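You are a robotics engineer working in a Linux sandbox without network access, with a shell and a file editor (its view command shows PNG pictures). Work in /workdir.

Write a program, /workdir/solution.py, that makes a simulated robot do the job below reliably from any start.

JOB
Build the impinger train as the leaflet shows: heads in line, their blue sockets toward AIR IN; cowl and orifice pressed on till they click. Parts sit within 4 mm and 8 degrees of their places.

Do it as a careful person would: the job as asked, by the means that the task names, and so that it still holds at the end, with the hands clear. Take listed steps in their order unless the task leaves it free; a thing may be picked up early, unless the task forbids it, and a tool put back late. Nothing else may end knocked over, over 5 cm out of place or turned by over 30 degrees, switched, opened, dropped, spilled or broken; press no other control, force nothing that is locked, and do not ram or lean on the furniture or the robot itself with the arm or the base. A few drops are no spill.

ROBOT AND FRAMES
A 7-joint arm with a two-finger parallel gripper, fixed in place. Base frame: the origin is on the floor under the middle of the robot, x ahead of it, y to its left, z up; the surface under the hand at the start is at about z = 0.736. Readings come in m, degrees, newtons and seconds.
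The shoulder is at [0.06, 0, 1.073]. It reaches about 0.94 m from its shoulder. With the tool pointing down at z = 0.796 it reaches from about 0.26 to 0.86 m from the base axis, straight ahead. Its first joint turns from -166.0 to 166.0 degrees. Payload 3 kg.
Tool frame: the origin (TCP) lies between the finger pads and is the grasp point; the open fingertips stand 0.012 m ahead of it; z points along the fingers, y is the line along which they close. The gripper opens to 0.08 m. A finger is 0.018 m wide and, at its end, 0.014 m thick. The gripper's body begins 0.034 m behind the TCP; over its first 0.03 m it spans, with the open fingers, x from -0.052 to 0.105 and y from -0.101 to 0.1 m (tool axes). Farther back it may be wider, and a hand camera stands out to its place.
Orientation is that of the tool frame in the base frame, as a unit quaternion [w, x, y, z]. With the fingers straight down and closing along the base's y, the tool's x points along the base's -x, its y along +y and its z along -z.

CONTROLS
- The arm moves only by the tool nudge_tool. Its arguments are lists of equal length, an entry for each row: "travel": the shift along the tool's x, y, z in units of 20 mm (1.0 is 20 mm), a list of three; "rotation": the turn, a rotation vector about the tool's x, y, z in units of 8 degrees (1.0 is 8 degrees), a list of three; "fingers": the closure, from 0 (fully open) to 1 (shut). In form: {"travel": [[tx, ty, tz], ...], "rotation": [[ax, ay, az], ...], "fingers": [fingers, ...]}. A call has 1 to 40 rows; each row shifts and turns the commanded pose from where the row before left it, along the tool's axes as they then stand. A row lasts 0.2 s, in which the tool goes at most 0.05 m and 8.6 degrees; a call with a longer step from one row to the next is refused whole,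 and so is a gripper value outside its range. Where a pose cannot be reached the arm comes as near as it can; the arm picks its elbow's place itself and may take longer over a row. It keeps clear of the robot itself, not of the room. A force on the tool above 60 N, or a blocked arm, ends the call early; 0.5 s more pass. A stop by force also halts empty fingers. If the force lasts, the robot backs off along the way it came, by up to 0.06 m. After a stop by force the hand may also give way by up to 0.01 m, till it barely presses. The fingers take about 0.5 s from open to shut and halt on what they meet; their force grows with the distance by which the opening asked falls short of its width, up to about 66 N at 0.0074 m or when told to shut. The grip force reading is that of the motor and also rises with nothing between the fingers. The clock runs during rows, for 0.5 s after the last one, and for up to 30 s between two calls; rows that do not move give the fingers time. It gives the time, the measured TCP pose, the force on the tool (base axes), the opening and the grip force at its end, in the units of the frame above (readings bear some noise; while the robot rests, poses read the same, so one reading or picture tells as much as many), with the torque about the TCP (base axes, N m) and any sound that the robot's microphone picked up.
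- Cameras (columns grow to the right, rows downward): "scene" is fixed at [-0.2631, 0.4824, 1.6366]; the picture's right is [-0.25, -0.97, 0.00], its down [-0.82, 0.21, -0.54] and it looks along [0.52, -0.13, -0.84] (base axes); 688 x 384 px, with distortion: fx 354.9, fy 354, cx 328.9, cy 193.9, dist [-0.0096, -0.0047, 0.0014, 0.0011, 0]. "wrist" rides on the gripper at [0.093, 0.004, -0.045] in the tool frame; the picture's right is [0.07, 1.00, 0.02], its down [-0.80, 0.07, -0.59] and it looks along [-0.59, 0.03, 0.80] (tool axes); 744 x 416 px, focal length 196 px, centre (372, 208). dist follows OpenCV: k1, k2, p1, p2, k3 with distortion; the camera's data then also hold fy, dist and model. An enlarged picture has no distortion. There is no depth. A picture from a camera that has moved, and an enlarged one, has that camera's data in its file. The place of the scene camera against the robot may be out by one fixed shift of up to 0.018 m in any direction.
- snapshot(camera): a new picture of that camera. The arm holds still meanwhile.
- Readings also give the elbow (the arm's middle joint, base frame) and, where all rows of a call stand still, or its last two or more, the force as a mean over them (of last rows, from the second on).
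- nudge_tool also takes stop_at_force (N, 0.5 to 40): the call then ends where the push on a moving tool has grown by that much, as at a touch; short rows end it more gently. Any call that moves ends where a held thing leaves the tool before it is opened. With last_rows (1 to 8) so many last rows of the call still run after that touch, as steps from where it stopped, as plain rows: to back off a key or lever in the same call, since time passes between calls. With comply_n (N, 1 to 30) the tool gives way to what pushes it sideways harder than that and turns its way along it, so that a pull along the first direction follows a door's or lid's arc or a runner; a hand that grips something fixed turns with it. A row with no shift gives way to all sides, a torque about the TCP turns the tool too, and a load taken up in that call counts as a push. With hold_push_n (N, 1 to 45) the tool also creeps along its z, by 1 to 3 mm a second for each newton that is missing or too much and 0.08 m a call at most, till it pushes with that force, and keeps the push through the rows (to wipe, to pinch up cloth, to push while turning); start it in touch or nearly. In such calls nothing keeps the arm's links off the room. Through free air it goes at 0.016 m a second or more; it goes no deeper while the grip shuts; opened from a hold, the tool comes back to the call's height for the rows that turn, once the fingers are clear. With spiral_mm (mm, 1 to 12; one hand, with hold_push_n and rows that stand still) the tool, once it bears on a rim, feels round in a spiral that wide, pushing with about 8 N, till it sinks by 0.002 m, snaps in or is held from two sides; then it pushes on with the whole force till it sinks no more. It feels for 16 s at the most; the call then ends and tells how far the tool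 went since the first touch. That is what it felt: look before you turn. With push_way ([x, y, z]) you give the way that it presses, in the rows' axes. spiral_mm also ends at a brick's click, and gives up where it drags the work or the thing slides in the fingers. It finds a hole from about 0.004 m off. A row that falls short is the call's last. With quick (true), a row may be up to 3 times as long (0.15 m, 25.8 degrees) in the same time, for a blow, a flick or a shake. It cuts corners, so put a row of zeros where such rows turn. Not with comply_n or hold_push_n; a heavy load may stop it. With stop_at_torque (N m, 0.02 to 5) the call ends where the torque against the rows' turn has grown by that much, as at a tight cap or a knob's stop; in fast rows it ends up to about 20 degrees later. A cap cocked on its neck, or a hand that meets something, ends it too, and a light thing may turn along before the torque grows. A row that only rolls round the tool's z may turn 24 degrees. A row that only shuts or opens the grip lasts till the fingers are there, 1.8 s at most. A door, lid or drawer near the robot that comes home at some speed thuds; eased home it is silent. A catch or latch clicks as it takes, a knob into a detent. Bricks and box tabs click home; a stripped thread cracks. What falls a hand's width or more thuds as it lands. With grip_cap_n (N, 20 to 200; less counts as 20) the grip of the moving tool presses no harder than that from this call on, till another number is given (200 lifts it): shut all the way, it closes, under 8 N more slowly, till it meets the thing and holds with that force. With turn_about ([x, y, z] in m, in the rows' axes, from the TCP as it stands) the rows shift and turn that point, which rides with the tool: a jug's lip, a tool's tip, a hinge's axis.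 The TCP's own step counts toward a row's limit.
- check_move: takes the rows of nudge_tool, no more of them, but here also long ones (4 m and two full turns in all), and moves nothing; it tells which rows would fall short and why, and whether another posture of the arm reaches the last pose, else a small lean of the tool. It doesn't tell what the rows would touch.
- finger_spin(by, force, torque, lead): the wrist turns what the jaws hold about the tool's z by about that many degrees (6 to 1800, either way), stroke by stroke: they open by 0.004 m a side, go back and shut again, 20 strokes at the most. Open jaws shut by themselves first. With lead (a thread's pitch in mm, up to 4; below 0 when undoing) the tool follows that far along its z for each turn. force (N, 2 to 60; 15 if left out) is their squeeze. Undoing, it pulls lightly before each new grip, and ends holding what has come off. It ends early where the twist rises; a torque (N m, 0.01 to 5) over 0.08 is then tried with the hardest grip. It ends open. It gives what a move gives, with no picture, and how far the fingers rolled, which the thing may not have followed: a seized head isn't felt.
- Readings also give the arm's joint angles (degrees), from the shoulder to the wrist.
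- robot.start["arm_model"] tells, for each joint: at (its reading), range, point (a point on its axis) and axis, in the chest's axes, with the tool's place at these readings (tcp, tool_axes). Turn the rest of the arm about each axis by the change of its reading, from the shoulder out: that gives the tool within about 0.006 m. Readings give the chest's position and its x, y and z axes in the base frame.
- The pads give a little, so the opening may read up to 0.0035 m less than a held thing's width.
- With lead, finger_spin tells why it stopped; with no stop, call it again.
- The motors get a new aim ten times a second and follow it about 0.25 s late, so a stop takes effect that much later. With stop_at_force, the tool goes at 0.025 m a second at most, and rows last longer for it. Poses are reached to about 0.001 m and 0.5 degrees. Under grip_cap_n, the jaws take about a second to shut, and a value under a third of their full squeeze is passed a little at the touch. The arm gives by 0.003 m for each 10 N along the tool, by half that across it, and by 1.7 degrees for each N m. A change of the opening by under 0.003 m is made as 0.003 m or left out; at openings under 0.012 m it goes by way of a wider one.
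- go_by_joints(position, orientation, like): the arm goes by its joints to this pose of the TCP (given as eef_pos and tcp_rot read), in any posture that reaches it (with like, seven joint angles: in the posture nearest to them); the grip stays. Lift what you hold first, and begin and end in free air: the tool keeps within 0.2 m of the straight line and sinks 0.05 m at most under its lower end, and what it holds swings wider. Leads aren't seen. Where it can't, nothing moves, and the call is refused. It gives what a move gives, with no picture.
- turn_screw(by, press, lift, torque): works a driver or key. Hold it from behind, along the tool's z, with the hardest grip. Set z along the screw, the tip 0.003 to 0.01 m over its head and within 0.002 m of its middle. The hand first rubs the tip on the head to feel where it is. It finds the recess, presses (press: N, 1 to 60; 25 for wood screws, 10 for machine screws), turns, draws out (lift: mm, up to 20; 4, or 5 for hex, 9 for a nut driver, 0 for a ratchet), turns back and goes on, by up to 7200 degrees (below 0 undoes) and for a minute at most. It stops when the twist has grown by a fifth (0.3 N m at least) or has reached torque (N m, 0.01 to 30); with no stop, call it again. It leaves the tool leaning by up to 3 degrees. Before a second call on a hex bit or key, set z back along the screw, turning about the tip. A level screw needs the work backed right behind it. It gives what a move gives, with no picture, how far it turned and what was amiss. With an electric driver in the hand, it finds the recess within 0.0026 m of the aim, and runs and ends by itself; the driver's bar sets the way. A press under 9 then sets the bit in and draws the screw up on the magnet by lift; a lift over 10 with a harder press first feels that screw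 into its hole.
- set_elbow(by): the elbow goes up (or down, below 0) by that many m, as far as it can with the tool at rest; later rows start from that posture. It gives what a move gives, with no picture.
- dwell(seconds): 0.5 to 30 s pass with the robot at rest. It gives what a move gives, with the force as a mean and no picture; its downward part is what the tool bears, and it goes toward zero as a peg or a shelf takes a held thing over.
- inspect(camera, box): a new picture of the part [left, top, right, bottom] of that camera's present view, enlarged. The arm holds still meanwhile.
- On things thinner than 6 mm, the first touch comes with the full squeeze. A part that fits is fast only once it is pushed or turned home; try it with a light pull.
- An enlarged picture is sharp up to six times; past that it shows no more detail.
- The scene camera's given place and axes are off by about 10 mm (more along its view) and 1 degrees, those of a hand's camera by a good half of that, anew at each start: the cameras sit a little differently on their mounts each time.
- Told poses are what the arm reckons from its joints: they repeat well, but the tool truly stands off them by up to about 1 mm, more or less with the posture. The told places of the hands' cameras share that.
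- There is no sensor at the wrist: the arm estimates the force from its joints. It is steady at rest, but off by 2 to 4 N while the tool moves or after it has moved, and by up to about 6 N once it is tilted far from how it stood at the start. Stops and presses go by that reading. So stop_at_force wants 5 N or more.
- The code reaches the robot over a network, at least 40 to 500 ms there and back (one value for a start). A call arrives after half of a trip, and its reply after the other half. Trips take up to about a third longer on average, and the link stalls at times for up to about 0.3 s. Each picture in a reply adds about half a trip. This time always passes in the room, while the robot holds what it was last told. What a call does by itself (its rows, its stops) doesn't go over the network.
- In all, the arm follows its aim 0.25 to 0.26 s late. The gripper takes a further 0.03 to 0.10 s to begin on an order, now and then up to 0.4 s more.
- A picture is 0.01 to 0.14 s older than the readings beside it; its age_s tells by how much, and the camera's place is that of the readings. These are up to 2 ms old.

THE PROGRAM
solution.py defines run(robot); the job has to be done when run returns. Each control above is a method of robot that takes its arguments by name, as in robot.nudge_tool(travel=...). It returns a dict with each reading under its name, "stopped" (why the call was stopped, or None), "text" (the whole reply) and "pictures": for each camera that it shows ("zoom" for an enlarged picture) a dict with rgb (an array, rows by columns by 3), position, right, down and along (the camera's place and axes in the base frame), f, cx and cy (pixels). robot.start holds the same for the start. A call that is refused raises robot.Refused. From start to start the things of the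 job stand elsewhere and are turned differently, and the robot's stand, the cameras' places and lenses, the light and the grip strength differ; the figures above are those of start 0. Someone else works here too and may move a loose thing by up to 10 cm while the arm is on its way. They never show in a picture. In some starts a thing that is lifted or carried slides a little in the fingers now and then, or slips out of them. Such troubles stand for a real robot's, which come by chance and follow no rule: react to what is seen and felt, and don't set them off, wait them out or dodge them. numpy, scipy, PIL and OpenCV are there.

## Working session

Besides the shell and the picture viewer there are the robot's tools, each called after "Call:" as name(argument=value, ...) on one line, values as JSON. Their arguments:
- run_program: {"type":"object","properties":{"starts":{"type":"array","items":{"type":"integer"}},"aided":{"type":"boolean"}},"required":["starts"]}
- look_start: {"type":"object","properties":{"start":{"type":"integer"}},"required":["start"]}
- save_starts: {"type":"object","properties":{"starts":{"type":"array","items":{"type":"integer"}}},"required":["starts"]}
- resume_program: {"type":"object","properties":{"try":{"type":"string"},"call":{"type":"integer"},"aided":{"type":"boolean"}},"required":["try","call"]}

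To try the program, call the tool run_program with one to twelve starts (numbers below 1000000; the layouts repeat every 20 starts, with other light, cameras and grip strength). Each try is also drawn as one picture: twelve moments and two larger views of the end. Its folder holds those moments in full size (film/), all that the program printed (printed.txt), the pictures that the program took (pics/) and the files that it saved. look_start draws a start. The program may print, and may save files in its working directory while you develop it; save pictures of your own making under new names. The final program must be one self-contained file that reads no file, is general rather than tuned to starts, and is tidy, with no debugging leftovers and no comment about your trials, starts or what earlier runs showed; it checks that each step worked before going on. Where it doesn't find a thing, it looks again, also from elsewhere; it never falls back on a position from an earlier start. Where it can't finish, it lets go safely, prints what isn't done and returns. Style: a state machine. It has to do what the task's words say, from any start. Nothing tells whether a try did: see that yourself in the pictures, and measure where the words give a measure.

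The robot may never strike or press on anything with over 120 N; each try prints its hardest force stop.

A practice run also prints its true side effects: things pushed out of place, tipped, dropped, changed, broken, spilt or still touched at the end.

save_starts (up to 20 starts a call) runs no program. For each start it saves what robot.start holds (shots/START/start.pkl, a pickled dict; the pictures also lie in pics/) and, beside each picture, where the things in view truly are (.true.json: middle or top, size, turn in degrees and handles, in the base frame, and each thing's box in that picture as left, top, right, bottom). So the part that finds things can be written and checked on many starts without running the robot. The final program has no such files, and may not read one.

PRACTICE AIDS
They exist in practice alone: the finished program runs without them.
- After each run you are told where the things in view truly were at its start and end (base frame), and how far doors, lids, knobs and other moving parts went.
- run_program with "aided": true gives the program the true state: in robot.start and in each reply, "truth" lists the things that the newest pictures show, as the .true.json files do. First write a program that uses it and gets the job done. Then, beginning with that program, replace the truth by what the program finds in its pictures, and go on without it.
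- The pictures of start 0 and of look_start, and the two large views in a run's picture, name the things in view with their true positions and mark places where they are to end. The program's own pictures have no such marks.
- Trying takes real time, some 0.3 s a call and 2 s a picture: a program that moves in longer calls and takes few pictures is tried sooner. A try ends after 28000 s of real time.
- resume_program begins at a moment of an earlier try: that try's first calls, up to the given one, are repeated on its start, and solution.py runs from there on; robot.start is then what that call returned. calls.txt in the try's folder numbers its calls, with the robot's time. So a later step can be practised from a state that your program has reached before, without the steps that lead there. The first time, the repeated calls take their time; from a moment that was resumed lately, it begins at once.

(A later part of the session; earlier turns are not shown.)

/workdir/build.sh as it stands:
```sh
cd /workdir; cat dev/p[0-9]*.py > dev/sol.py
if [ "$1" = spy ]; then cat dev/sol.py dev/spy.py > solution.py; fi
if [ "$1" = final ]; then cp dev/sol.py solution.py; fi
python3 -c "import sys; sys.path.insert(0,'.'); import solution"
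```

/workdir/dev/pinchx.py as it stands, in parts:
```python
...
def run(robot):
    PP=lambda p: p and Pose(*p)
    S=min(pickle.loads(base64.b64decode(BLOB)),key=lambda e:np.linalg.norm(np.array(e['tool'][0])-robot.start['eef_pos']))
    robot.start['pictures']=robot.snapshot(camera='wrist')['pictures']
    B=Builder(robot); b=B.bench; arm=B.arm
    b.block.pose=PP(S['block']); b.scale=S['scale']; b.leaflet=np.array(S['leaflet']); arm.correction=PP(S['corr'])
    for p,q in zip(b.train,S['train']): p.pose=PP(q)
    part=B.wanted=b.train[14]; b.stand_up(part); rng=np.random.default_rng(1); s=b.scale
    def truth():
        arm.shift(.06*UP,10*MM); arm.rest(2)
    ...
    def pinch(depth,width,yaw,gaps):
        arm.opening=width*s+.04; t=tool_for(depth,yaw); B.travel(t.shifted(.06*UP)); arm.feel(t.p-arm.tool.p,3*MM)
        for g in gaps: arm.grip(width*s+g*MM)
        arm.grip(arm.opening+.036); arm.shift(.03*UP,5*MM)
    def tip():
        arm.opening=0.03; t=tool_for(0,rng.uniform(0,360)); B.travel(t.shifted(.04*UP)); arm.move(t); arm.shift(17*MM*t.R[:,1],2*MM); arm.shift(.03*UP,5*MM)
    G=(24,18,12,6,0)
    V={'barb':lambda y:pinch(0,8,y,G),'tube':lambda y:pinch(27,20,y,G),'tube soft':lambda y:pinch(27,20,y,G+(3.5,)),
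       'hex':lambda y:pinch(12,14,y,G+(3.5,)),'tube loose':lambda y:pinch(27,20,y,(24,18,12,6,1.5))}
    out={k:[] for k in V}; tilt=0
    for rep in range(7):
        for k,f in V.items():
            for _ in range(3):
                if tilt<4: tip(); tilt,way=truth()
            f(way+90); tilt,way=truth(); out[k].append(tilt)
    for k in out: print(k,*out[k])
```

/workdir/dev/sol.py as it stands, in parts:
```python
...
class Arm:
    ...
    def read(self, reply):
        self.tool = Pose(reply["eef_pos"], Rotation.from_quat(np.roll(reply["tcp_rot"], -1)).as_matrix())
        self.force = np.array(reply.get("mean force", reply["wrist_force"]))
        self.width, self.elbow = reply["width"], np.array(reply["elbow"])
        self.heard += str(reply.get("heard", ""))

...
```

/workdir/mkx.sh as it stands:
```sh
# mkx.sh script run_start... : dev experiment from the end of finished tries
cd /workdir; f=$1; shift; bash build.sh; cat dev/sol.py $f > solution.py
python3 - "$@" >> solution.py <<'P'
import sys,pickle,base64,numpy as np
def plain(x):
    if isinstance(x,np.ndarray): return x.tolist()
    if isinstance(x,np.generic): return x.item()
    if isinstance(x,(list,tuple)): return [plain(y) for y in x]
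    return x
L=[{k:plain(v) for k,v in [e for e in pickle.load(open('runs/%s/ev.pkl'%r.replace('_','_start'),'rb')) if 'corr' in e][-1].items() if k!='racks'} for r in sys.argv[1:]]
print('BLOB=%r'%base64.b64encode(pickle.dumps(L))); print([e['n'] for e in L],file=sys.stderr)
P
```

```bash
cd /workdir && cat dev/p8_job.py
```

```text
# ---------------------------------------------------------------- handling one part

FEASIBLE = 900  # the merit of a tool pose that is within reach and clear of things,
TIGHT = 750     # and of one that may graze them


class Handler:
    """Plans and makes the moves and looks that the states are made of."""

    def __init__(self, robot):
        self.arm = Arm(robot)
        self.bench = Bench()
        self.views = []         # recent close pictures of one thing
        self.wanted = None      # the part of the train that is being fitted,
        self.source = None      # the part that is picked up for it,
        self.gripped = None     # its pose in the tool's frame when the fingers shut,
        self.held = None        # and as last seen, for as long as it is in them
        self.unloaded = 0.0     # the force that is read when nothing is touched

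    @property
    def carried(self):
        """Pose of the held part in the base frame."""
        return self.arm.tool @ self.held

    @property
    def askew(self):
        """Whether the part is held so that the hand has to lean far over to set it upright."""
        return self.held.tilt < 148

    @property
    def hover(self):
        """From the wanted part's seat to where it hangs clear above its socket."""
        return ((self.wanted.kind.length - self.wanted.kind.proud) * self.bench.scale + 0.016) * UP

    def grip_of(self, held):
        """Which of its kind's grips the part is taken by, when it is held like this; 0 is the usual one."""
        depth = -held.inverse().p[2] / self.bench.scale
        return np.argmin([abs(depth - other) for other, _ in self.wanted.kind.grips])

    def span(self, held):
        """The part's width between the fingers, when it is held like this."""
        kind, grip = self.wanted.kind, self.grip_of(held)
        lengthwise = kind is HEAD and grip == 0 and abs(held.R[1, 0]) > 0.7
        return (2 * kind.radius if lengthwise else kind.grips[grip][1]) * self.bench.scale

    def holds(self):
        """Whether the part is in the fingers, if only by a narrower place to which it has slid."""
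        return bool(self.held) and self.span(self.held) / 2 < self.arm.width < self.span(self.held) + 3 * MM

    def hang(self, tool):
        """How far the hand, or what it holds, reaches below the tool's origin."""
        lowest = self.arm.lowest(tool, 0.04)
        if self.held:
            lowest = min(lowest, self.bench.skin(self.wanted.kind.shape, tool @ self.held)[:, 2].min())
        return tool.p[2] - lowest

    def offset(self):
        """From the held part's plug to where that belongs."""
        plug = self.wanted.kind.plug
        return self.bench.at_depth(self.bench.seat(self.wanted), plug) - self.bench.at_depth(self.carried, plug)

    # -- planning

    def merit(self, tool, opening, obstacles):
        """How good a tool pose is: within reach, then clear of things, then easy on the wrist."""
        room = self.arm.clearance(tool, opening, obstacles) / MM
        in_reach = reachable(tool) and reachable(tool.shifted(0.11 * UP))
        return 800 * in_reach + 200 * (room > 0) + min(room, 12) + 5 * min(room, 0) - abs(polar(tool)[3] - 10) / 60

    def placing(self, held):
        """Merit and tool pose of the best way to bring a part, held like this, to its seat."""
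        kind, seat = self.wanted.kind, self.bench.seat(self.wanted)
        obstacles = self.bench.obstacles(but=[self.source, self.wanted] + self.wanted.hosts)
        options = []
        for twist in range(0, 360, 180 if kind is LINK else 15):
            tool = Pose.upright(seat.p, seat.yaw + twist) @ held.inverse()
            merit = self.merit(tool, self.span(held) + SLACK, obstacles)
            options.append((merit + 50 * (kind is HEAD and twist == 0), tool))
        return best(options)

    def grasps(self, part):
        """Tool poses for taking a part; the hand leans only for a stray one, or where it could not reach otherwise."""
        kind, scale = part.kind, self.bench.scale
        pose = part.pose if part.stray else Pose.upright(part.pose.p, part.pose.yaw)
        floor = self.bench.floor(part)
        spins = range(0, 360, {HEAD: 90, LINK: 180}.get(kind, 10))
        pinches = [Pose.upright(-kind.grip_depth * scale * UP, spin) for spin in spins]
        if pose.tilt > 65:
            pinches += [Pose.upright(-depth * scale * UP, spin)
                        for depth, _ in kind.spare_grips for spin in range(0, 360, 12)]
        if kind is LINK and pose.tilt > 30:
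            pinches += [Pose(-23 * scale * UP, turn([0, -along, 0])) @ Pose.upright([20.5 * scale, 0, 0], spin)
                        for along in range(0, 181, 30) for spin in (90, 270)]
        leans = range(-180, 180, 5) if part.stray else range(-30, 31, 5) if apart(pose.p, SHOULDER) > 0.77 else [0]
        for pinch, lean in product(pinches, leans):
            tool = Pose(part.pose.out(pinch.p), pose.R @ pinch.R @ tool_axes(0, lean))
            _, pitch, roll = tool_angles(tool.R)
            lift = max(floor + 0.5 * MM - self.arm.lowest(tool, self.span(tool.inverse() @ pose)), 0)
            if not part.stray or (abs(pitch) < 62 and abs(roll) < 40 and lift < 12 * MM):
                failures = sum(tool.angle_to(other) < 25 for other in part.tried)
                yield tool.shifted(lift * UP), abs(lean) / (1 + 4 * part.stray) + abs(roll) + lift / MM + 40 * failures

    def grasp(self):
        """Merit and tool pose of the best grasp of the source: if possible, one that can go straight to the seat."""
        obstacles = self.bench.surroundings(self.source)
        skin = self.bench.skin(self.source.kind.shape, self.source.pose)
        options = []
        for tool, awkwardness in self.grasps(self.source):
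            held = tool.inverse() @ self.source.pose
            far_ends = skin[np.linalg.norm(skin - tool.p, axis=1) > 0.036]
            merit = self.merit(tool, self.span(held) + SLACK, np.vstack([obstacles, far_ends]))
            awkwardness += 36 + 4 * self.grip_of(held) if self.grip_of(held) else self.span(held) / MM
            options.append((merit - awkwardness, merit, tool, held))
        if not options:
            raise Halted("no way to take it")
        feasible = [option for option in options if option[1] > FEASIBLE] or [best(options)]
        shortlist = sorted(feasible, key=lambda option: -option[0])[:None if self.source.stray else 4]
        return best((2 * ease + self.prospect(held), merit, tool) for ease, merit, tool, held in shortlist)[1:]

    def prospect(self, held):
        """Merit of seating a part that is held like this; nil by a spare grip, or if the hand would lean too far."""
        return 0.0 if self.grip_of(held) or held.tilt < 127 or abs(held.R[1, 2]) > 0.3 else self.placing(held)[0]

    def vantage(self, tool):
        """A tool pose over the wanted part; for a link, turned so that the camera sees it from the side."""
        if self.wanted.kind is not LINK:
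            return tool
        side = -60 if polar(tool)[3] > 45 else 60
        turned = Pose(tool.p, turn(side * UP) @ tool.R)
        return turned if self.arm.clearance(turned, self.arm.opening, self.bench.obstacles()) > 0.015 else \
            turned.shifted(0.12 * UP)

    # -- moving

    def travel(self, goal, wary=False):
        """Up, across over everything that stands on the bench, and down to the goal."""
        arm, bench = self.arm, self.bench
        stops = [arm.aim, goal]
        if min(arm.aim.tilt, goal.tilt) < 155 and arm.aim.angle_to(goal) > 20:
            stops[1:1] = [Pose(pose.p, tool_axes(tool_angles(pose.R)[0])) for pose in stops]
        hang = max(self.hang(pose) for pose in route(*stops))
        tallest = max([bench.top + HEAD.stored * bench.scale] + [part.pose.p[2] for part in bench.built + bench.loose])
        for z in np.arange(0, 0.24, 0.02) + tallest + hang + 0.025:
            high = [drawn_in(Pose(at_height(pose.p, max(z, pose.p[2])), pose.R)) for pose in stops]
            if z > bench.top + 0.4 or min(arm.clearance(pose.shifted((0.012 - hang) * UP * k), 0.04, bench.leaflet)
                                          for pose in route(*high) for k in (0, 1)) > 0.02:
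                break
        self.descend(*high, goal, wary=wary)

    def descend(self, *stops, wary=False):
        """Goes by the stops; when wary, or a part has strayed, the last way down is slow and ends at a touch."""
        if not (wary or self.source and self.source.stray):
            return self.arm.move(*stops)
        self.arm.move(*stops[:-1] or [self.arm.aim])
        if self.arm.feel(stops[-1].p - self.arm.aim.p, 5 * MM, 12.0):
            raise Halted("touched something on the way down")

    def bear(self, miss, done, most):
        """Presses down till done() or with the most force (N), then eases off; miss() is what to make up sideways."""
        arm, push = self.arm, 0.0
        while not done() and push < most and miss()[2] < 7 * MM:
            arm.shift(at_height(0.6 * miss(), -MM), 2 * MM)
            push = arm.force[2] - self.unloaded
        for _ in range(20):
            if push > 3:
                arm.shift(at_height(0.6 * miss(), np.clip(push / 8, 1, 2) * MM), 3 * MM)
                push = (arm.force[2] - self.unloaded) * (miss()[2] > -1.5 * MM or not done())

    def right_host(self):
        """With the held part's plug in it, draws a leaning tube or cassette upright."""
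        if self.wanted.kind in CLICKING and self.wanted.hosts[0].pose.tilt > 2.5:
            self.bench.stand_up(self.wanted)
            self.arm.shift(at_height(self.offset(), 0), 2 * MM)

    def let_go(self):
        """Opens, wide where the pads could catch on the orifice's barb, and backs off."""
        self.arm.grip(self.span(self.held) + (0.036 if self.wanted.kind is ORIFICE else SLACK))
        self.held = None
        if self.arm.aim.tilt < 148:
            self.arm.shift(at_height(-0.02 * self.arm.aim.R[:, 2], 0), 4 * MM)
        self.arm.shift(0.03 * UP, 5 * MM)

    def put_down(self, tool):
        """Lowers the held part till it touches, about at this tool pose, and lets it go; gives its pose."""
        drop = (self.wanted.kind.length - self.wanted.kind.bare) * self.bench.scale + 0.02
        self.travel(tool.shifted(drop * UP), wary=True)
        self.arm.feel(-(drop + 0.012) * UP, 3 * MM, 7.0)
        pose = self.carried
        self.let_go()
        return pose

    def rise(self):
        high = Pose(at_height(self.arm.aim.p, SURVEY_HEIGHT), self.arm.aim.R)
        self.arm.move(high, Pose(high.p, tool_axes(tool_angles(high.R)[0])))

    # -- looking

    def see(self, part, reach):
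        """Takes a close picture of a part and updates its pose; tells whether it was within reach (mm)."""
        view = self.arm.look(self.bench.skin(self.bench.showing(part), part.pose), (reach + 6) * MM)
        self.views = self.views + [view] if part.kind is LINK else [view]
        return self.bench.refit(part, self.views, reach)

    def examine(self, part):
        """Looks at a part from three sides and updates its whole pose; tells whether it was there."""
        points = self.bench.skin(self.bench.showing(part), part.pose)
        middle = points.mean(0)
        views = []
        for twist in (-65, 0, 65):
            axes, height = tool_axes(azimuth(middle) + twist), self.bench.top + 0.36 - middle[2]
            self.travel(drawn_in(self.arm.watching(middle, height, 15 + abs(twist) / 4, axes)))
            views.append(self.arm.look(points, 0.02))
        return self.bench.resolve(part, views)

    def see_held(self, knocked=False):
        """Measures how the part lies in the fingers: as gripped, slid or, most likely after a knock, swung."""
        kind, scale = self.wanted.kind, self.bench.scale
        view = self.arm.look(self.bench.skin(kind.shape, self.carried), 0.012)
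        options = []
        for doubt, rolls, pitches, slides in (
                (0.0, [0], [0], np.zeros(3)),
                (0.04, range(-4, 5, 2), [0], np.mgrid[0:1, -1:2, -4:kind.grip_depth + 12]),
                (0.05 if knocked else 0.25, range(-4, 5, 2), range(-15, 16, 3), np.mgrid[-3:4, -1:2, -4:13])):
            guesses = [view.tool @ Pose(np.zeros(3), turn([roll, pitch, 0])) @ self.gripped
                       for roll, pitch in product(rolls, pitches)]
            shifts = slides.reshape(3, -1).T * MM @ view.tool.R.T
            guess, _ = best_match(view, kind.shape, guesses, scale, shifts, 0.7 * MM)
            pose, score = fit([view], kind.shape, guess, scale, [0.3, 0.7, 1, 3, 0.3, 2], 1.5, view.tool)
            options.append((score - doubt, pose))
        score, pose = best(options)
        if score > kind.least / 2:
            self.held = view.tool.inverse() @ pose

    def see_sockets(self, reach):
        """Adds a picture of what takes the part to the views, and updates the seat from all of them."""
        hosts = self.wanted.hosts
        points = np.vstack([self.bench.skin(self.bench.showing(host), host.pose) for host in hosts])
        self.views.append(self.arm.look(points, 0.012))
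        covers = [(self.wanted.kind.shape, self.wanted.pose or self.carried)]
        return all([self.bench.refit(host, self.views, reach, covers) for host in hosts])

    def see_lifted(self, host):
        """Tells whether what takes the held part stands higher than it should."""
        shape, covers = self.bench.showing(host), [(self.wanted.kind.shape, self.carried)]
        view = self.arm.look(self.bench.skin(shape, host.pose), 0.02)
        shifts = np.mgrid[-2:2.1:0.5, -2:2.1:0.5, 0:11].reshape(3, -1).T * MM
        pose, score = best_match(view, shape, [host.pose], self.bench.scale, shifts, 0.7 * MM, covers)
        return score > 0.45 and pose.p[2] - host.pose.p[2] > 3.5 * MM

    def see_heads_in_line(self):
        """Tells whether the heads that the wanted part was plugged into have stayed in line."""
        if self.wanted.hosts[0].kind is not HEAD:
            return True
        self.views = []
        self.see_sockets(2)
        return not any(self.bench.out_of_line(head) for head in self.wanted.hosts)


# ---------------------------------------------------------------- the job

class Builder(Handler):
    """The state machine: each state is a method that returns the next one."""
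    PATIENCE = 12  # how often a state may be entered for one part
    NUDGES = ((0, 0), (0, 0), (2, 0), (-2, 0), (0, 2), (0, -2), (4, 0), (-4, 0), (2, 2), (-2, -2), (2, -2), (-2, 2))

    def __init__(self, robot):
        super().__init__(robot)
        self.mishaps = (Halted, robot.Refused)
        self.visits = Counter()
        self.sweep = []         # pictures of the whole bench, taken since anything was last handled
        self.last_seen = None   # where the wanted part was last known to be
        self.felt_home = False  # whether it was felt to reach its seat

    def run(self):
        state = self.survey
        while state:
            self.visits[state, self.wanted] += 1
< truncated lines 280-388 >
...e
        skin, obstacles = bench.skin(source.kind.shape, source.pose), bench.surroundings(source)
        crest = skin[np.argmax(skin[:, 2] - 0.15 * apart(skin, skin.mean(0)))]
        room = KDTree(obstacles[:, :2])
        options = []
        for way in 0.024 * spokes(16):
            gain = sum(min(room.query((skin + share * way)[:, :2])[0].min(), 0.06) for share in (0.2, 0.5, 1)) / MM
            for yaw, pitch in product(range(0, 360, 30), (0, 25)):
                tool = Pose(crest, tool_axes(yaw, pitch)) @ Pose(-12 * MM * UP)
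                merit = min(self.merit(pose, 0.0, obstacles) for pose in (tool, tool.shifted(way)))
                options.append((gain + merit - pitch / 5, tool, way))
        _, tool, way = best(options)
        arm.opening = 0.0
        self.travel(tool.shifted(0.015 * UP))
        arm.feel(-0.02 * UP, 1.5 * MM, 6.0)
        arm.shift(way - 0.5 * MM * UP, 3 * MM)
        arm.shift(0.02 * UP, 4 * MM)
        return self.survey

    def pick(self):
        """Feels its way down round the part and grips it; the opening tells whether it has it."""
        arm, source = self.arm, self.source
        goal = (source.pose @ self.gripped.inverse()).p
        to_floor = goal[2] - self.hang(arm.tool) < self.bench.floor(source) + 2 * MM
        source.tried.append(arm.tool)
        arm.shift(at_height(goal - arm.tool.p, -6 * MM), 3 * MM)
        if arm.feel(goal - arm.tool.p - to_floor * 6 * MM * UP, 1.5 * MM if to_floor else 3 * MM):
            if arm.tool.p[2] - goal[2] > 3 * MM:
                return self.recover
            arm.shift(0.5 * MM * UP, MM)
        arm.grip(0.0)
        self.held = self.gripped = arm.tool.inverse() @ source.pose
        if not self.holds():
            self.held = None
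            return self.recover
        self.bench.loose.remove(source)
        return self.lift

    def lift(self):
        """Draws the part straight out of its rack."""
        kind, pose = self.wanted.kind, self.source.pose
        way = pose.R[:, 2] if 15 < pose.tilt < 65 else UP
        self.arm.shift(((kind.length - kind.bare) * self.bench.scale + 0.015) * way, 6 * MM)
        return self.carry if self.holds() else self.recover

    def set_aside(self):
        """Lays a stray part where there is room to take it with the hand leaning toward its top."""
        bench, kind = self.bench, self.wanted.kind
        obstacles = bench.obstacles()
        room = KDTree(obstacles[:, :2])
        pitch = min(range(-15, 61, 5), key=lambda pitch: abs((Pose(UP, tool_axes(0, pitch)) @ self.held).tilt - 90))
        options = []
        for place, yaw in product(bench.ground, range(0, 360, 20)):
            tool = Pose(place, tool_axes(yaw, pitch))
            tool = tool.shifted(place - bench.at_depth(tool @ self.held, kind.length / 2))
            merit = min(room.query(bench.skin(kind.shape, tool @ self.held)[::4, :2])[0].min() / MM, 50)
            if merit > 25:
                tool.p[2] = bench.top + self.hang(tool)
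                laid = tool @ self.held
                leaning = Pose(bench.at_depth(laid, kind.grip_depth), tool_axes(bearing(laid.R[:, 2]), 50))
                merit += 3 * sum(self.merit(pose, self.span(self.held) + SLACK, obstacles) for pose in (tool, leaning))
                options.append((merit, tool))
        if not options:
            raise Halted("no room to lay it down")
        pose = self.put_down(best(options)[1])
        bench.loose.append(Part(kind, pose, stray=True))
        self.last_seen = pose.p
        return self.choose

    # -- seating it

    def carry(self):
        """Brings the part to the train, and looks steeply down on its socket."""
        arm, bench = self.arm, self.bench
        if self.source.stray and self.prospect(self.gripped) < (TIGHT if self.tries(self.set_aside) > 1 else FEASIBLE):
            return self.set_aside
        tool = self.placing(self.held)[1]
        if self.askew:
            if self.wanted.hosts[0].kind in WOBBLY:
                self.examine(self.wanted.hosts[0])
            self.travel(self.placing(self.held)[1].shifted(self.hover))
            return self.align
        mouth = bench.at_depth(bench.seat(self.wanted), self.wanted.kind.proud)
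        tallest = max(part.pose.p[2] for part in [bench.block] + bench.built + bench.loose
                      if apart(part.pose.p, mouth) < 0.17)
        height = max((tool.R @ arm.camera.p)[2] + self.hang(tool) + tallest + 0.025 - mouth[2], 0.09)
        extent = 0.07 if self.wanted.kind is LINK else 0.03
        lean = max(np.degrees(np.arctan(arm.near_edge(tool.R) + extent / height)), 12.0)
        self.travel(arm.watching(mouth, height, lean, tool.R))
        if not self.holds():
            return self.recover
        self.views = []
        self.see_held(self.knocked)
        if self.see_sockets(8):
            return self.align
        if not self.see(bench.block, 3):
            return self.survey
        return self.put_back if self.wanted.kind is not BOTTLE and self.tries(self.carry) % 3 == 0 else self.align

    def put_back(self):
        """Returns the part to where it came from, to look after what should take it but is not to be seen."""
        source, hosts = self.source, self.wanted.hosts
        source.pose = self.put_down(source.pose @ self.held.inverse())
        self.bench.loose.append(source)
        self.wanted, self.felt_home = min(hosts, key=self.examine), False
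        return self.verify

    def align(self):
        """Hangs the part plumb over its socket, and measures both once more."""
        kind = self.wanted.kind
        for _ in range(3):
            seat = self.bench.seat(self.wanted)
            if kind in (HEAD, LINK):
                tool = self.placing(self.held)[1].shifted(self.hover)
            else:
                tool = Pose.upright(seat.p + self.hover, self.carried.yaw) @ self.held.inverse()
            self.arm.move(Pose(at_height(tool.p, max(tool.p[2], self.arm.aim.p[2])), tool.R), tool)
            if not self.holds():
                return self.recover
            planned = self.held
            self.see_held(self.knocked)
            if np.linalg.norm(planned.R[:, 2] - self.held.R[:, 2]) < np.radians(1.2):
                break
        return self.insert if self.askew or self.see_sockets(3) or self.tries(self.align) > 1 else self.carry

    def insert(self):
        """Lowers the part till it touches; if that is on the rim, it tries again, later a little to each side."""
        arm, kind, scale = self.arm, self.wanted.kind, self.bench.scale
        entry = (kind.plug - kind.proud) * scale
        forward, sideways = self.NUDGES[(self.tries(self.insert) - 1) % len(self.NUDGES)]
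        aside = turn(tool_angles(arm.aim.R)[0] * UP) @ [forward, sideways, 0] * MM
        self.unloaded, arm.heard = arm.force[2], ""
        touched = any(arm.feel(self.offset() + aside + (entry + gap * MM) * UP, 3 * MM) for gap in (10, 5, 1.5))
        for height, step in ((entry - 4 * MM, MM), (3 * MM, 3 * MM), (-6 * MM, MM)):
            way = self.offset()[2] + height
            touched = touched or (way < 0 and arm.feel(way * UP, step, 7.0))
            if not touched:
                self.right_host()
        if not self.holds():
            return self.recover
        entered = touched and self.offset()[2] > -min(entry - 2.5 * MM, 21 * scale)
        return self.press if entered or "snap" in arm.heard else self.withdraw

    def withdraw(self):
        """Draws the part off the rim; if the head comes up with the cassette, that was in after all."""
        arm = self.arm
        if self.wanted.kind is CASSETTE:
            arm.shift(11 * MM * UP, 4 * MM)
            if self.see_lifted(self.wanted.hosts[0]):
                arm.feel(-11 * MM * UP, 2 * MM)
                return self.press
        arm.shift(max((self.offset() + self.hover)[2], 0.005) * UP, 4 * MM)
        return self.carry

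    def press(self):
        """Pushes the part the rest of the way: gently if it merely sticks, firmly if it is a push fit."""
        part = self.wanted
        self.right_host()
        if part.kind not in PUSH_FITS or self.held.tilt < 145:
            self.bear(self.offset, lambda: self.offset()[2] > -2 * MM, 14)
        elif part.kind is CASSETTE:
            self.bear(self.offset, lambda: self.offset()[2] > -0.7 * MM, 48)
        else:
            self.bear(self.offset, lambda: "snap" in self.arm.heard, 48)
        part.clicked = "snap" in self.arm.heard
        return self.release

    def release(self):
        part = self.wanted
        self.felt_home = part.clicked or abs(self.offset()[2]) < 2.5 * MM
        part.pose = Pose.upright(self.bench.seat(part).p, self.carried.yaw)
        self.let_go()
        return self.verify

    def verify(self):
        """Looks whether the part stayed in its seat; in doubt, from three more sides."""
        arm, bench, part = self.arm, self.bench, self.wanted
        expected, self.last_seen, self.views = part.pose, part.pose.p, []
        hand_upright = arm.aim.tilt > 158
        if hand_upright:
            arm.opening = arm.FULL_OPENING * 0.7
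            arm.move(self.vantage(arm.aim.shifted(0.05 * UP)))
        if not (hand_upright and self.see(part, 6) and bench.seated(part) and part.pose.tilt < 3.5):
            part.pose = expected
            seen = self.examine(part)
            if not seen and part.kind in CLICKING and not self.examine(part.hosts[0]):
                bench.unseat(part.hosts[0])
                return self.choose
            if not (bench.seated(part) if seen else self.felt_home) and not part.clicked:
                if seen and part.kind in PUSH_FITS and bench.started(part) and self.tries(self.push_home) < 2:
                    return self.push_home
                bench.loose += [Part(part.kind, part.pose, part.sockets)] if seen else []
                bench.unseat(part)
                return self.choose if seen else self.survey
        leaning = part.kind in WOBBLY + CLICKING and part.pose.tilt > 3.5
        if (leaning or not self.see_heads_in_line()) and self.tries(self.straighten) < 3:
            return self.straighten
        if part.kind in CLICKING and not part.clicked and self.tries(self.push_home) < 2:
            return self.push_home
        return self.choose

    def straighten(self):
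        """Pinches a head, or what stands on it, where that ought to be: this sets it upright and in line."""
        arm, bench = self.arm, self.bench
        head = max(self.wanted.heads, key=bench.out_of_line)
        part = ([head] + [other for other in bench.built if other.heads == [head]])[-1]
        depth, width = PINCHES.get(part.kind, part.kind.grips[0])
        yaw, squeeze = (bench.block.pose.yaw, 3) if bench.out_of_line(head) else (bearing(part.pose.R[:, 2]) + 90, 0)
        bench.stand_up(part)
        arm.opening, obstacles = width * bench.scale + 0.04, bench.obstacles(but=[part])
        tools = {side: Pose(bench.at_depth(part.pose, depth), tool_axes(yaw + side))
                 for side in range(0, 360, 180 if part is head else 30)}
        _, tool = best((self.merit(tool, arm.opening, obstacles) - abs(wrap(side, 180)), tool)
                       for side, tool in tools.items())
        self.travel(tool.shifted(0.06 * UP))
        blocked = arm.feel(tool.p - arm.tool.p, 3 * MM)
        for gap in () if blocked else (24, 18, 12, 6, -squeeze):
            arm.grip(width * bench.scale + gap * MM)
        arm.grip(arm.opening + 0.036)
        arm.shift(0.03 * UP, 5 * MM)
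        return self.verify

    def push_home(self):
        """Presses with the fingertips on a push fit that stands too high, or has not clicked yet."""
        arm, part = self.arm, self.wanted
        tool = self.placing(Pose(12 * MM * UP, TOOL_DOWN))[1]
        arm.opening = max(part.kind.grip_width * self.bench.scale - 18 * MM, 0.0)
        self.travel(tool.shifted(0.02 * UP))
        arm.shift(at_height(tool.p - arm.tool.p, -0.01), 3 * MM)
        self.unloaded, arm.heard = arm.force[2], ""
        arm.feel(tool.p - arm.tool.p - 3 * MM * UP, MM, 7.0)
        self.bear(lambda: tool.p - arm.tool.p, lambda: "snap" in arm.heard, 50)
        part.clicked = "snap" in arm.heard
        arm.shift(0.012 * UP, 4 * MM)
        return self.verify

    # -- mishaps and the end

    def recover(self):
        """Backs off after a touch or a slip; a part that is lost is looked for, first in its seat if that is near."""
        arm, bench = self.arm, self.bench
        if self.holds():
            arm.move(arm.aim.shifted(0.02 * UP))
            return self.carry
        lost, self.held = self.held and self.carried, None
        self.last_seen = lost.p if lost else self.last_seen
        arm.grip(max(arm.opening, arm.width + 8 * MM))
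        arm.move(arm.aim.shifted(0.04 * UP))
        if lost and apart(lost.p, bench.seat(self.wanted).p) < 0.015:
            self.wanted.pose, self.felt_home = Pose.upright(bench.seat(self.wanted).p, lost.yaw), False
        if self.wanted and self.wanted.pose:
            return self.verify
        return self.choose if self.source in bench.loose else self.survey

    def inspect(self):
        """Lets the train settle, then checks that its heads are in line, its links in and its wobbly ends upright."""
        bench = self.bench
        self.rise()
        self.arm.rest(5)
        for part in bench.train:
            self.wanted, self.felt_home, host, expected = part, part.clicked, part.hosts[0], part.pose
            may_straighten = self.tries(self.straighten) < 4
            if part.kind is HEAD:
                self.examine(part)
            elif part.kind is LINK:
                if may_straighten and any(bench.out_of_line(head) for head in part.heads):
                    return self.straighten
                if not (self.examine(part) and bench.seated(part)):
                    part.pose = expected
                    return self.verify
            elif part.kind in CLICKING:
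                if not self.examine(host):
                    return self.verify
                if may_straighten and bench.leans(host):
                    part.pose = host.pose @ Pose(part.kind.proud * bench.scale * UP)
                    return self.straighten
        return self.finish

    def finish(self):
        self.rise()
        faults = "; ".join(self.bench.faults())
        print(f"Not done: {faults}." if faults else "The impinger train is built.")

    def give_up(self, state):
        """Puts a held part back where it came from, clears the hand and tells what is left."""
        for step in (lambda: self.holds() and self.put_down(self.source.pose @ self.held.inverse()), self.rise):
            with suppress(*self.mishaps):
                step()
        left = ", ".join(part.kind.name for part in self.bench.missing) or "the last check"
        print(f"Not done: {left}. The step '{state.__name__}' kept failing.")


def run(robot):
    Builder(robot).run()
```

```bash
cd /workdir && sed -i 's/PP=lambda p: p and Pose(\*p)/PP=lambda p: p and Pose(np.array(p[0]),np.array(p[1]))/' dev/pinchx.py && bash mkx.sh dev/pinchx.py 030_76 030_69 030_73 && sed -n 278,392p dev/p8_job.py && cat dev/p6_kit.py
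```

```text
        while state:
            self.visits[state, self.wanted] += 1
            if self.tries(state) > self.PATIENCE:
                return self.give_up(state)
            try:
                state = state()
            except self.mishaps:
                state = self.recover

    def tries(self, state):
        return self.visits[state, self.wanted]

    @property
    def knocked(self):
        """Whether the held part may well have swung: it was taken out of place, or has just met a rim."""
        return bool(self.source.stray or self.source.sockets) != bool(self.tries(self.insert) % 2)

    # -- getting to know the bench

    def survey(self):
        """Sweeps the camera over the bench, on another ring each time."""
        arm = self.arm
        radius, first = ((0.40, 95), (0.58, 100), (0.33, 108))[(self.tries(self.survey) - 1) % 3]
        angles = np.linspace(first, 55 - first, max(int(radius / 0.066), 6))
        self.rise()
        arm.opening = arm.opening if self.held else arm.FULL_OPENING
        self.sweep = self.sweep[-16:]
        for angle in angles if azimuth(arm.aim.p) > 27 else angles[::-1]:
            arm.move(from_polar(angle, radius, SURVEY_HEIGHT))
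            self.sweep += arm.look_ahead()
        return self.take_stock if self.bench.block.pose else self.measure_block

    def measure_block(self):
        """Looks at the block from all round: that gives its place, the kit's size and the camera's true mount."""
        arm, bench = self.arm, self.bench
        spotted = spot_block(self.sweep, BENCH_HEIGHT + BLOCK.length * MM, 0.6)
        if not spotted:
            return self.survey
        pose, scale = spotted
        views = []
        for twist, height, lean, pitch in ((-90, .33, 30, 0), (-90, .28, -15, 30), (0, .36, 20, 0), (0, .26, 20, 0),
                                           (90, .33, 30, 0), (90, .28, -15, 30), (180, .32, 12, 5)):
            arm.move(arm.watching(pose.p, height, lean, tool_axes(azimuth(pose.p) + twist, pitch)))
            views.append(arm.look(pose.out(BLOCK_SHAPE.skin * scale), 0.025))
        result = calibrate(views, pose, scale)
        if not result:
            self.sweep = []
            return self.survey
        arm.correction, bench.block.pose, bench.scale = result
        for view in self.sweep:
            view.correct(arm.correction)
        return self.take_stock

    def take_stock(self):
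        """Finds the leaflet, the block and the loose parts in the survey's pictures."""
        bench = self.bench
        if not len(bench.leaflet):
            bench.leaflet = spot_leaflet(self.sweep, bench.top)
        if self.wanted:
            bench.follow_block(self.sweep[-12:])
        if self.held:
            return self.carry
        lost, rounds = self.wanted and self.wanted.kind, self.tries(self.survey)
        strays = bench.strays(self.sweep, lost, self.last_seen, 0.2 * rounds) if lost else ()
        return self.choose if bench.spot_loose(self.sweep, lost, strays) or rounds >= 3 else self.survey

    # -- fetching a part

    def choose(self):
        """Takes the leaflet's next part, and for it a stray one, or else the one nearest the block."""
        bench = self.bench
        if not bench.missing:
            return self.inspect
        if bench.missing[0].clicked:  # it went astray and came back with the part that it is on
            self.wanted = bench.missing[0]
            self.wanted.pose = bench.seat(self.wanted)
            return self.verify
        self.source = min((part for part in bench.loose if part.kind is bench.missing[0].kind),
                          key=lambda part: apart(part.pose.p, bench.block.pose.p) - part.stray, default=None)
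        if self.wanted is not bench.missing[0]:
            self.wanted, self.last_seen = bench.missing[0], (self.source or bench.block).pose.p
        return self.approach if self.source else self.survey

    def approach(self):
        """Comes down over the part in two stages, and looks at each whether it is still there."""
        arm, bench, source = self.arm, self.bench, self.source
        over_top = (source.kind.radius if source.stray else source.kind.grip_depth) * bench.scale * UP
        arm.opening = arm.FULL_OPENING * 0.7
        self.views, self.sweep = [], []
        lookout = None if source.stray else self.vantage(self.grasp()[1].shifted(over_top + 0.08 * UP))
        if lookout and arm.clearance(lookout, arm.opening, bench.obstacles()) > 5 * MM:
            self.travel(lookout)
            there = self.see(source, 16)
        else:
            lookout, there = None, self.examine(source) and (source.sockets or bench.room_for(source))
        if not there:
            bench.loose.remove(source)
            bench.mistaken.append(source)
            return self.survey
        merit, grasp = self.grasp()
        self.gripped, self.last_seen = grasp.inverse() @ source.pose, source.pose.p
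        if source.stray and (merit < FEASIBLE or len(source.tried) > 1) and self.tries(self.drag) < 4:
            return self.drag
        arm.opening = self.span(self.gripped) + SLACK
        (arm.move if lookout and source.kind is not LINK else self.travel)(grasp.shifted(over_top + 0.07 * UP))
        self.descend(grasp.shifted(over_top + 0.024 * UP))
        return self.pick if self.see(source, 5) or source.stray or self.tries(self.approach) % 3 == 0 else self.approach

    def drag(self):
        """Draws a stray part that the hand has no room to take into the open, with the shut fingertips on it."""
        arm, bench, source = self.arm, self.bench, self.source
        skin, obstacles = bench.skin(source.kind.shape, source.pose), bench.surroundings(source)
        crest = skin[np.argmax(skin[:, 2] - 0.15 * apart(skin, skin.mean(0)))]
        room = KDTree(obstacles[:, :2])
        options = []


# ---------------------------------------------------------------- the kit

def rests(*attitudes):
    """Each (tilt, turn about its axis) of a part that lies about, on the bench, on the holder and on the block."""
    return tuple((tilt, spin, ledge) for tilt, spin in attitudes for ledge in (0, 18, 42))


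LEANING_IN_STAND = tuple((53, spin, 65) for spin in range(0, 360, 30))


@dataclass(frozen=True, eq=False)
class Kind:
    """A sort of part, in nominal mm; depths count down from its top."""
    name: str
    shape: Shape
    tint: str             # the colour that gives it away,
    tint_depth: float     # and where that is
    radius: float         # how far it reaches out from its axis
    length: float
    stored: float         # height of its top over the bench where it is kept,
    bare: float           # and how much of it shows there
    proud: float          # how much of it stands out of the part that takes it
    plug: float           # depth of the end that has to fit
    grip_depth: float
    grip_width: float
    least: float          # the likeness from which a close look at it is believed
    period: float = 0.0   # the turn after which it looks the same; 0 if it is round
    rests: tuple = rests((0, 0), (90, 0), (180, 0))
    spare_grips: tuple = ()  # (depth, width) of the other places by which one that lies about can be taken

    @property
    def grips(self):
        return ((self.grip_depth, self.grip_width),) + self.spare_grips


BOTTLE = Kind("bottle", BOTTLE_SHAPE, "pale", 48, 18, 96, 96, 96, 61.5, 96, 7, 30, 0.35,
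              rests=rests((0, 0), (90, 0)), spare_grips=((42, 36), (62, 36), (82, 36)))
HEAD = Kind("head", HEAD_SHAPE, "red", 7, 21, 120, 132, 36, 36, 54, 14, 17, 0.55, period=360,
            rests=rests((0, 0), (79, 0), (90, 90), (79, 180), (90, 270)) + LEANING_IN_STAND,
            spare_grips=((48, 22), (70, 6.4), (100, 6.4)))
LINK = Kind("link", LINK_SHAPE, "amber", 4, 25, 47.7, 51.7, 33.7, 33.7, 47.7, 2, 8, 0.45, period=180,
            rests=rests((0, 0), (90, 90)))
TUBE = Kind("drying tube", TUBE_SHAPE, "red", 5, 10, 77, 81, 63, 63, 77, 9, 20, 0.55,
            spare_grips=((40, 20), (70, 8)))
CASSETTE = Kind("cassette", CASSETTE_SHAPE, "blue", 14, 15, 49, 53, 35, 35, 49, 13, 29, 0.55, spare_grips=((44, 8),))
ORIFICE = Kind("orifice", ORIFICE_SHAPE, "amber", 18, 8, 35, 44, 26, 26, 35, 0, 8, 0.42, period=60,
               spare_grips=((24, 14),))
COWL = Kind("cowl", COWL_SHAPE, "blue", 7, 15, 30, 48, 30, 23, 30, 9, 30, 0.55)
BLOCK = Kind("cooling block", BLOCK_SHAPE, "pale", 0, 42, 42, 42, 42, 42, 0, 0, 0, 0.45, period=360)
CLICKING = (COWL, ORIFICE)
PUSH_FITS = (CASSETTE,) + CLICKING
WOBBLY = (TUBE, CASSETTE)
PINCHES = {HEAD: (-6, 13), ORIFICE: (27, 20)}  # (depth, width) for setting it straight: by its sockets, by the tube


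@dataclass(eq=False)
class Part:
    """A part and its pose. One of the train has its sockets, as (part, x), and a pose once it is in."""
    kind: Kind
    pose: Pose = None
    sockets: list = field(default_factory=list)
    stray: bool = False     # neither in the train nor where it is kept
    clicked: bool = False
    tried: list = field(default_factory=list)  # the grasps that have been tried on it

    @property
    def hosts(self):
        return [host for host, _ in self.sockets]

    @property
    def heads(self):
        """The heads that carry it."""
        return [head for host in self.hosts for head in ([host] if host.kind is HEAD else host.heads)]


def plan_train(block):
    """The parts of the train in the leaflet's order."""
    bottles = [Part(BOTTLE, sockets=[(block, x)]) for x in WELLS]
    heads = [Part(HEAD, sockets=[(bottle, 0.0)]) for bottle in bottles]
    links = [Part(LINK, sockets=[(a, SOCKET), (b, -SOCKET)]) for a, b in zip(heads, heads[1:])]
    tube = Part(TUBE, sockets=[(heads[-1], SOCKET)])
    cassette = Part(CASSETTE, sockets=[(heads[0], -SOCKET)])
    ends = [tube, cassette, Part(COWL, sockets=[(cassette, 0.0)]), Part(ORIFICE, sockets=[(tube, 0.0)])]
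    return bottles[::-1] + heads[::-1] + links + ends[632, 625, 532]
```

Call:
resume_program(try="runs/030_start76", call=632, aided=true)

```text
start 76: the program ran to its end; ended at 2388 s after 642 calls; force stops 0; side effects: none; picture: runs/031_start76/film.png
truly, at the start (base frame, m): impinger bottle middle [0.478, 0.547, 0.784], turned -87.0 degrees; impinger head middle [0.6, 0.551, 0.807], turned 95.0 degrees; impinger bottle middle [0.319, 0.392, 0.784], turned -72.0 degrees; impinger head middle [0.607, 0.494, 0.807], turned -59.0 degrees; impinger bottle middle [0.436, 0.408, 0.784], turned -65.0 degrees; impinger head middle [0.614, 0.437, 0.807], turned -99.0 degrees; impinger bottle middle [0.431, 0.246, 0.784], turned -58.0 degrees; impinger head middle [0.621, 0.38, 0.807], turned -167.0 degrees; amber link tube middle [0.453, -0.149, 0.765], turned 82.0 degrees; amber link tube middle [0.443, -0.226, 0.765], turned 82.0 degrees; amber link tube middle [0.433, -0.302, 0.765], turned 82.0 degrees; inlet filter cassette middle [0.523, -0.151, 0.765], turned -14.0 degrees; drying tube middle [0.508, -0.263, 0.778], turned -85.0 degrees; inlet cowl middle [0.495, -0.199, 0.769], turned -127.0 degrees; brass orifice middle [0.501, -0.319, 0.763], turned -13.0 degrees; fittings holder middle [0.477, -0.23, 0.746], turned -98.0 degrees
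truly, at the end (base frame, m): impinger bottle middle [0.608, 0.197, 0.79], turned -141.0 degrees; impinger head middle [0.608, 0.197, 0.814], turned -100.0 degrees; impinger bottle middle [0.596, 0.133, 0.79], turned -113.0 degrees; impinger head middle [0.596, 0.133, 0.814], turned -104.0 degrees; impinger bottle middle [0.584, 0.068, 0.79], turned -104.0 degrees; impinger head middle [0.584, 0.068, 0.814], turned -98.0 degrees; impinger bottle middle [0.573, 0.004, 0.79], turned -85.0 degrees; impinger head middle [0.573, 0.004, 0.814], turned -101.0 degrees; amber link tube middle [0.602, 0.165, 0.881], turned -100.0 degrees; amber link tube middle [0.589, 0.101, 0.881], turned -100.0 degrees; amber link tube middle [0.579, 0.036, 0.881], turned -100.0 degrees; inlet filter cassette middle [0.61, 0.209, 0.881], turned 36.0 degrees; drying tube middle [0.572, -0.004, 0.895], turned -44.0 degrees; inlet cowl middle [0.61, 0.209, 0.913], turned -76.0 degrees; brass orifice middle [0.573, 0.003, 0.94], turned 26.0 degrees; cooling block middle [0.59, 0.101, 0.758], turned -100.0 degrees
barb 0 0 0 0 0 0 0
tube 0 8 0 8 8 7 0
tube soft 0 0 8 8 9 0 0
hex 0 0 0 0 0 0 0
tube loose 2 0 0 0 0 0 8
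```

```bash
cd /workdir && python3 - <<'P'
s=open('dev/pinchx.py').read()
s=s.replace("    out={k:[] for k in V}","    V={k:V[k] for k in ('barb','hex')}; V['hex hard']=lambda y:pinch(12,14,y,G)\n    out={k:[] for k in V}").replace("range(7)","range(10)")
open('dev/pinchx.py','w').write(s)
P
bash mkx.sh dev/pinchx.py 030_76 030_69 030_73
```

```text
[632, 625, 532]
```

Call:
resume_program(try="runs/030_start69", call=625, aided=true)

```text
start 69: the program crashed; ended at 1410 s after 121 calls; force stops 0; side effects: imp orifice is still touched; picture: runs/032_start69/film.png
truly, at the start (base frame, m): impinger bottle middle [0.026, 0.66, 0.789], turned -84.0 degrees; impinger head middle [0.153, 0.796, 0.814], turned -36.0 degrees; impinger bottle middle [0.091, 0.492, 0.789], turned -26.0 degrees; impinger head middle [0.183, 0.739, 0.814], turned 133.0 degrees; impinger bottle middle [0.16, 0.459, 0.789], turned -55.0 degrees; impinger head middle [0.213, 0.681, 0.814], turned -176.0 degrees; impinger bottle middle [0.161, 0.575, 0.789], turned -18.0 degrees; impinger head middle [0.244, 0.624, 0.814], turned -71.0 degrees; amber link tube middle [0.419, 0.147, 0.767], turned 158.0 degrees; amber link tube middle [0.499, 0.115, 0.767], turned 158.0 degrees; amber link tube middle [0.579, 0.082, 0.767], turned -23.0 degrees; inlet filter cassette middle [0.44, 0.222, 0.767], turned -21.0 degrees; drying tube middle [0.558, 0.175, 0.783], turned -5.0 degrees; inlet cowl middle [0.493, 0.213, 0.772], turned -158.0 degrees; brass orifice middle [0.616, 0.151, 0.765], turned -136.0 degrees; fittings holder middle [0.514, 0.151, 0.746], turned -22.0 degrees
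truly, at the end (base frame, m): impinger bottle middle [0.274, 0.373, 0.796], turned -117.0 degrees; impinger head middle [0.275, 0.373, 0.822], turned 12.0 degrees; impinger bottle middle [0.345, 0.39, 0.796], turned -58.0 degrees; impinger head middle [0.345, 0.389, 0.822], turned 16.0 degrees; impinger bottle middle [0.489, 0.42, 0.796], turned -88.0 degrees; impinger head middle [0.418, 0.405, 0.822], turned 9.0 degrees; impinger bottle middle [0.417, 0.405, 0.796], turned -20.0 degrees; impinger head middle [0.49, 0.42, 0.822], turned 13.0 degrees; amber link tube middle [0.31, 0.38, 0.898], turned -167.0 degrees; amber link tube middle [0.381, 0.398, 0.898], turned -167.0 degrees; amber link tube middle [0.454, 0.412, 0.898], turned -168.0 degrees; inlet filter cassette middle [0.261, 0.37, 0.898], turned 51.0 degrees; drying tube middle [0.503, 0.423, 0.913], turned 11.0 degrees; inlet cowl middle [0.261, 0.37, 0.933], turned 155.0 degrees; brass orifice middle [0.503, 0.423, 0.964], turned 104.0 degrees; cooling block middle [0.381, 0.397, 0.759], turned 12.0 degrees
Traceback (most recent call last):
  File "solution.py", line 1868, in run
    f(way+90); tilt,way=truth(); out[k].append(tilt)
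    ~^^^^^^^^
  File "solution.py", line 1861, in <lambda>
    'hex':lambda y:pinch(12,14,y,G+(3.5,)),'tube loose':lambda y:pinch(27,20,y,(24,18,12,6,1.5))}
                   ~~~~~^^^^^^^^^^^^^^^^^^
  File "solution.py", line 1855, in pinch
    for g in gaps: arm.grip(width*s+g*MM)
                   ~~~~~~~~^^^^^^^^^^^^^^
  File "solution.py", line 768, in grip
    self.send([self.aim] * 3)
    ~~~~~~~~~^^^^^^^^^^^^^^^^
  File "solution.py", line 731, in send
    raise Halted(reply["stopped"] or "out of reach")
<run_path>.Halted: stopped in row 3: the held thing left the tool; the commanded pose is now the measured one
```

Call:
resume_program(try="runs/030_start73", call=532, aided=true)

```text
start 73: the program crashed; ended at 1126 s after 120 calls; force stops 0; side effects: imp orifice is still touched; picture: runs/033_start73/film.png
truly, at the start (base frame, m): impinger bottle middle [0.353, 0.333, 0.782], turned -62.0 degrees; impinger head middle [0.568, 0.499, 0.806], turned 137.0 degrees; impinger bottle middle [0.442, 0.4, 0.782], turned -122.0 degrees; impinger head middle [0.554, 0.44, 0.806], turned -93.0 degrees; impinger bottle middle [0.419, 0.319, 0.782], turned -78.0 degrees; impinger head middle [0.54, 0.381, 0.806], turned -50.0 degrees; impinger bottle middle [0.362, 0.195, 0.782], turned -46.0 degrees; impinger head middle [0.526, 0.322, 0.806], turned 144.0 degrees; amber link tube middle [0.53, -0.231, 0.762], turned 123.0 degrees; amber link tube middle [0.574, -0.299, 0.762], turned 123.0 degrees; amber link tube middle [0.618, -0.367, 0.762], turned 123.0 degrees; inlet filter cassette middle [0.587, -0.185, 0.763], turned -81.0 degrees; drying tube middle [0.652, -0.285, 0.777], turned -115.0 degrees; inlet cowl middle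 [0.607, -0.248, 0.767], turned 12.0 degrees; brass orifice middle [0.684, -0.334, 0.761], turned 135.0 degrees; fittings holder middle [0.605, -0.279, 0.743], turned -57.0 degrees
truly, at the end (base frame, m): impinger bottle middle [0.551, 0.082, 0.789], turned -83.0 degrees; impinger head middle [0.54, 0.15, 0.814], turned -81.0 degrees; impinger bottle middle [0.54, 0.15, 0.789], turned -83.0 degrees; impinger head middle [0.551, 0.082, 0.814], turned -79.0 degrees; impinger bottle middle [0.563, 0.015, 0.789], turned -85.0 degrees; impinger head middle [0.562, 0.014, 0.814], turned -83.0 degrees; impinger bottle middle [0.575, -0.053, 0.789], turned -81.0 degrees; impinger head middle [0.575, -0.053, 0.814], turned -79.0 degrees; amber link tube middle [0.545, 0.116, 0.885], turned -81.0 degrees; amber link tube middle [0.557, 0.048, 0.885], turned -81.0 degrees; amber link tube middle [0.568, -0.02, 0.885], turned 102.0 degrees; inlet filter cassette middle [0.537, 0.163, 0.885], turned 18.0 degrees; drying tube middle [0.577, -0.066, 0.899], turned -89.0 degrees; inlet cowl middle [0.537, 0.163, 0.918], turned 66.0 degrees; brass orifice middle [0.575, -0.067, 0.946], turned 165.0 degrees; cooling block middle [0.557, 0.048, 0.755], turned -80.0 degrees
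Traceback (most recent call last):
  File "solution.py", line 1868, in run
    f(way+90); tilt,way=truth(); out[k].append(tilt)
    ~^^^^^^^^
  File "solution.py", line 1862, in <lambda>
    V={k:V[k] for k in ('barb','hex')}; V['hex hard']=lambda y:pinch(12,14,y,G)
                                                               ~~~~~^^^^^^^^^^^
  File "solution.py", line 1855, in pinch
    for g in gaps: arm.grip(width*s+g*MM)
                   ~~~~~~~~^^^^^^^^^^^^^^
  File "solution.py", line 768, in grip
    self.send([self.aim] * 3)
    ~~~~~~~~~^^^^^^^^^^^^^^^^
  File "solution.py", line 731, in send
    raise Halted(reply["stopped"] or "out of reach")
<run_path>.Halted: stopped in row 3: the held thing left the tool; the commanded pose is now the measured one
```

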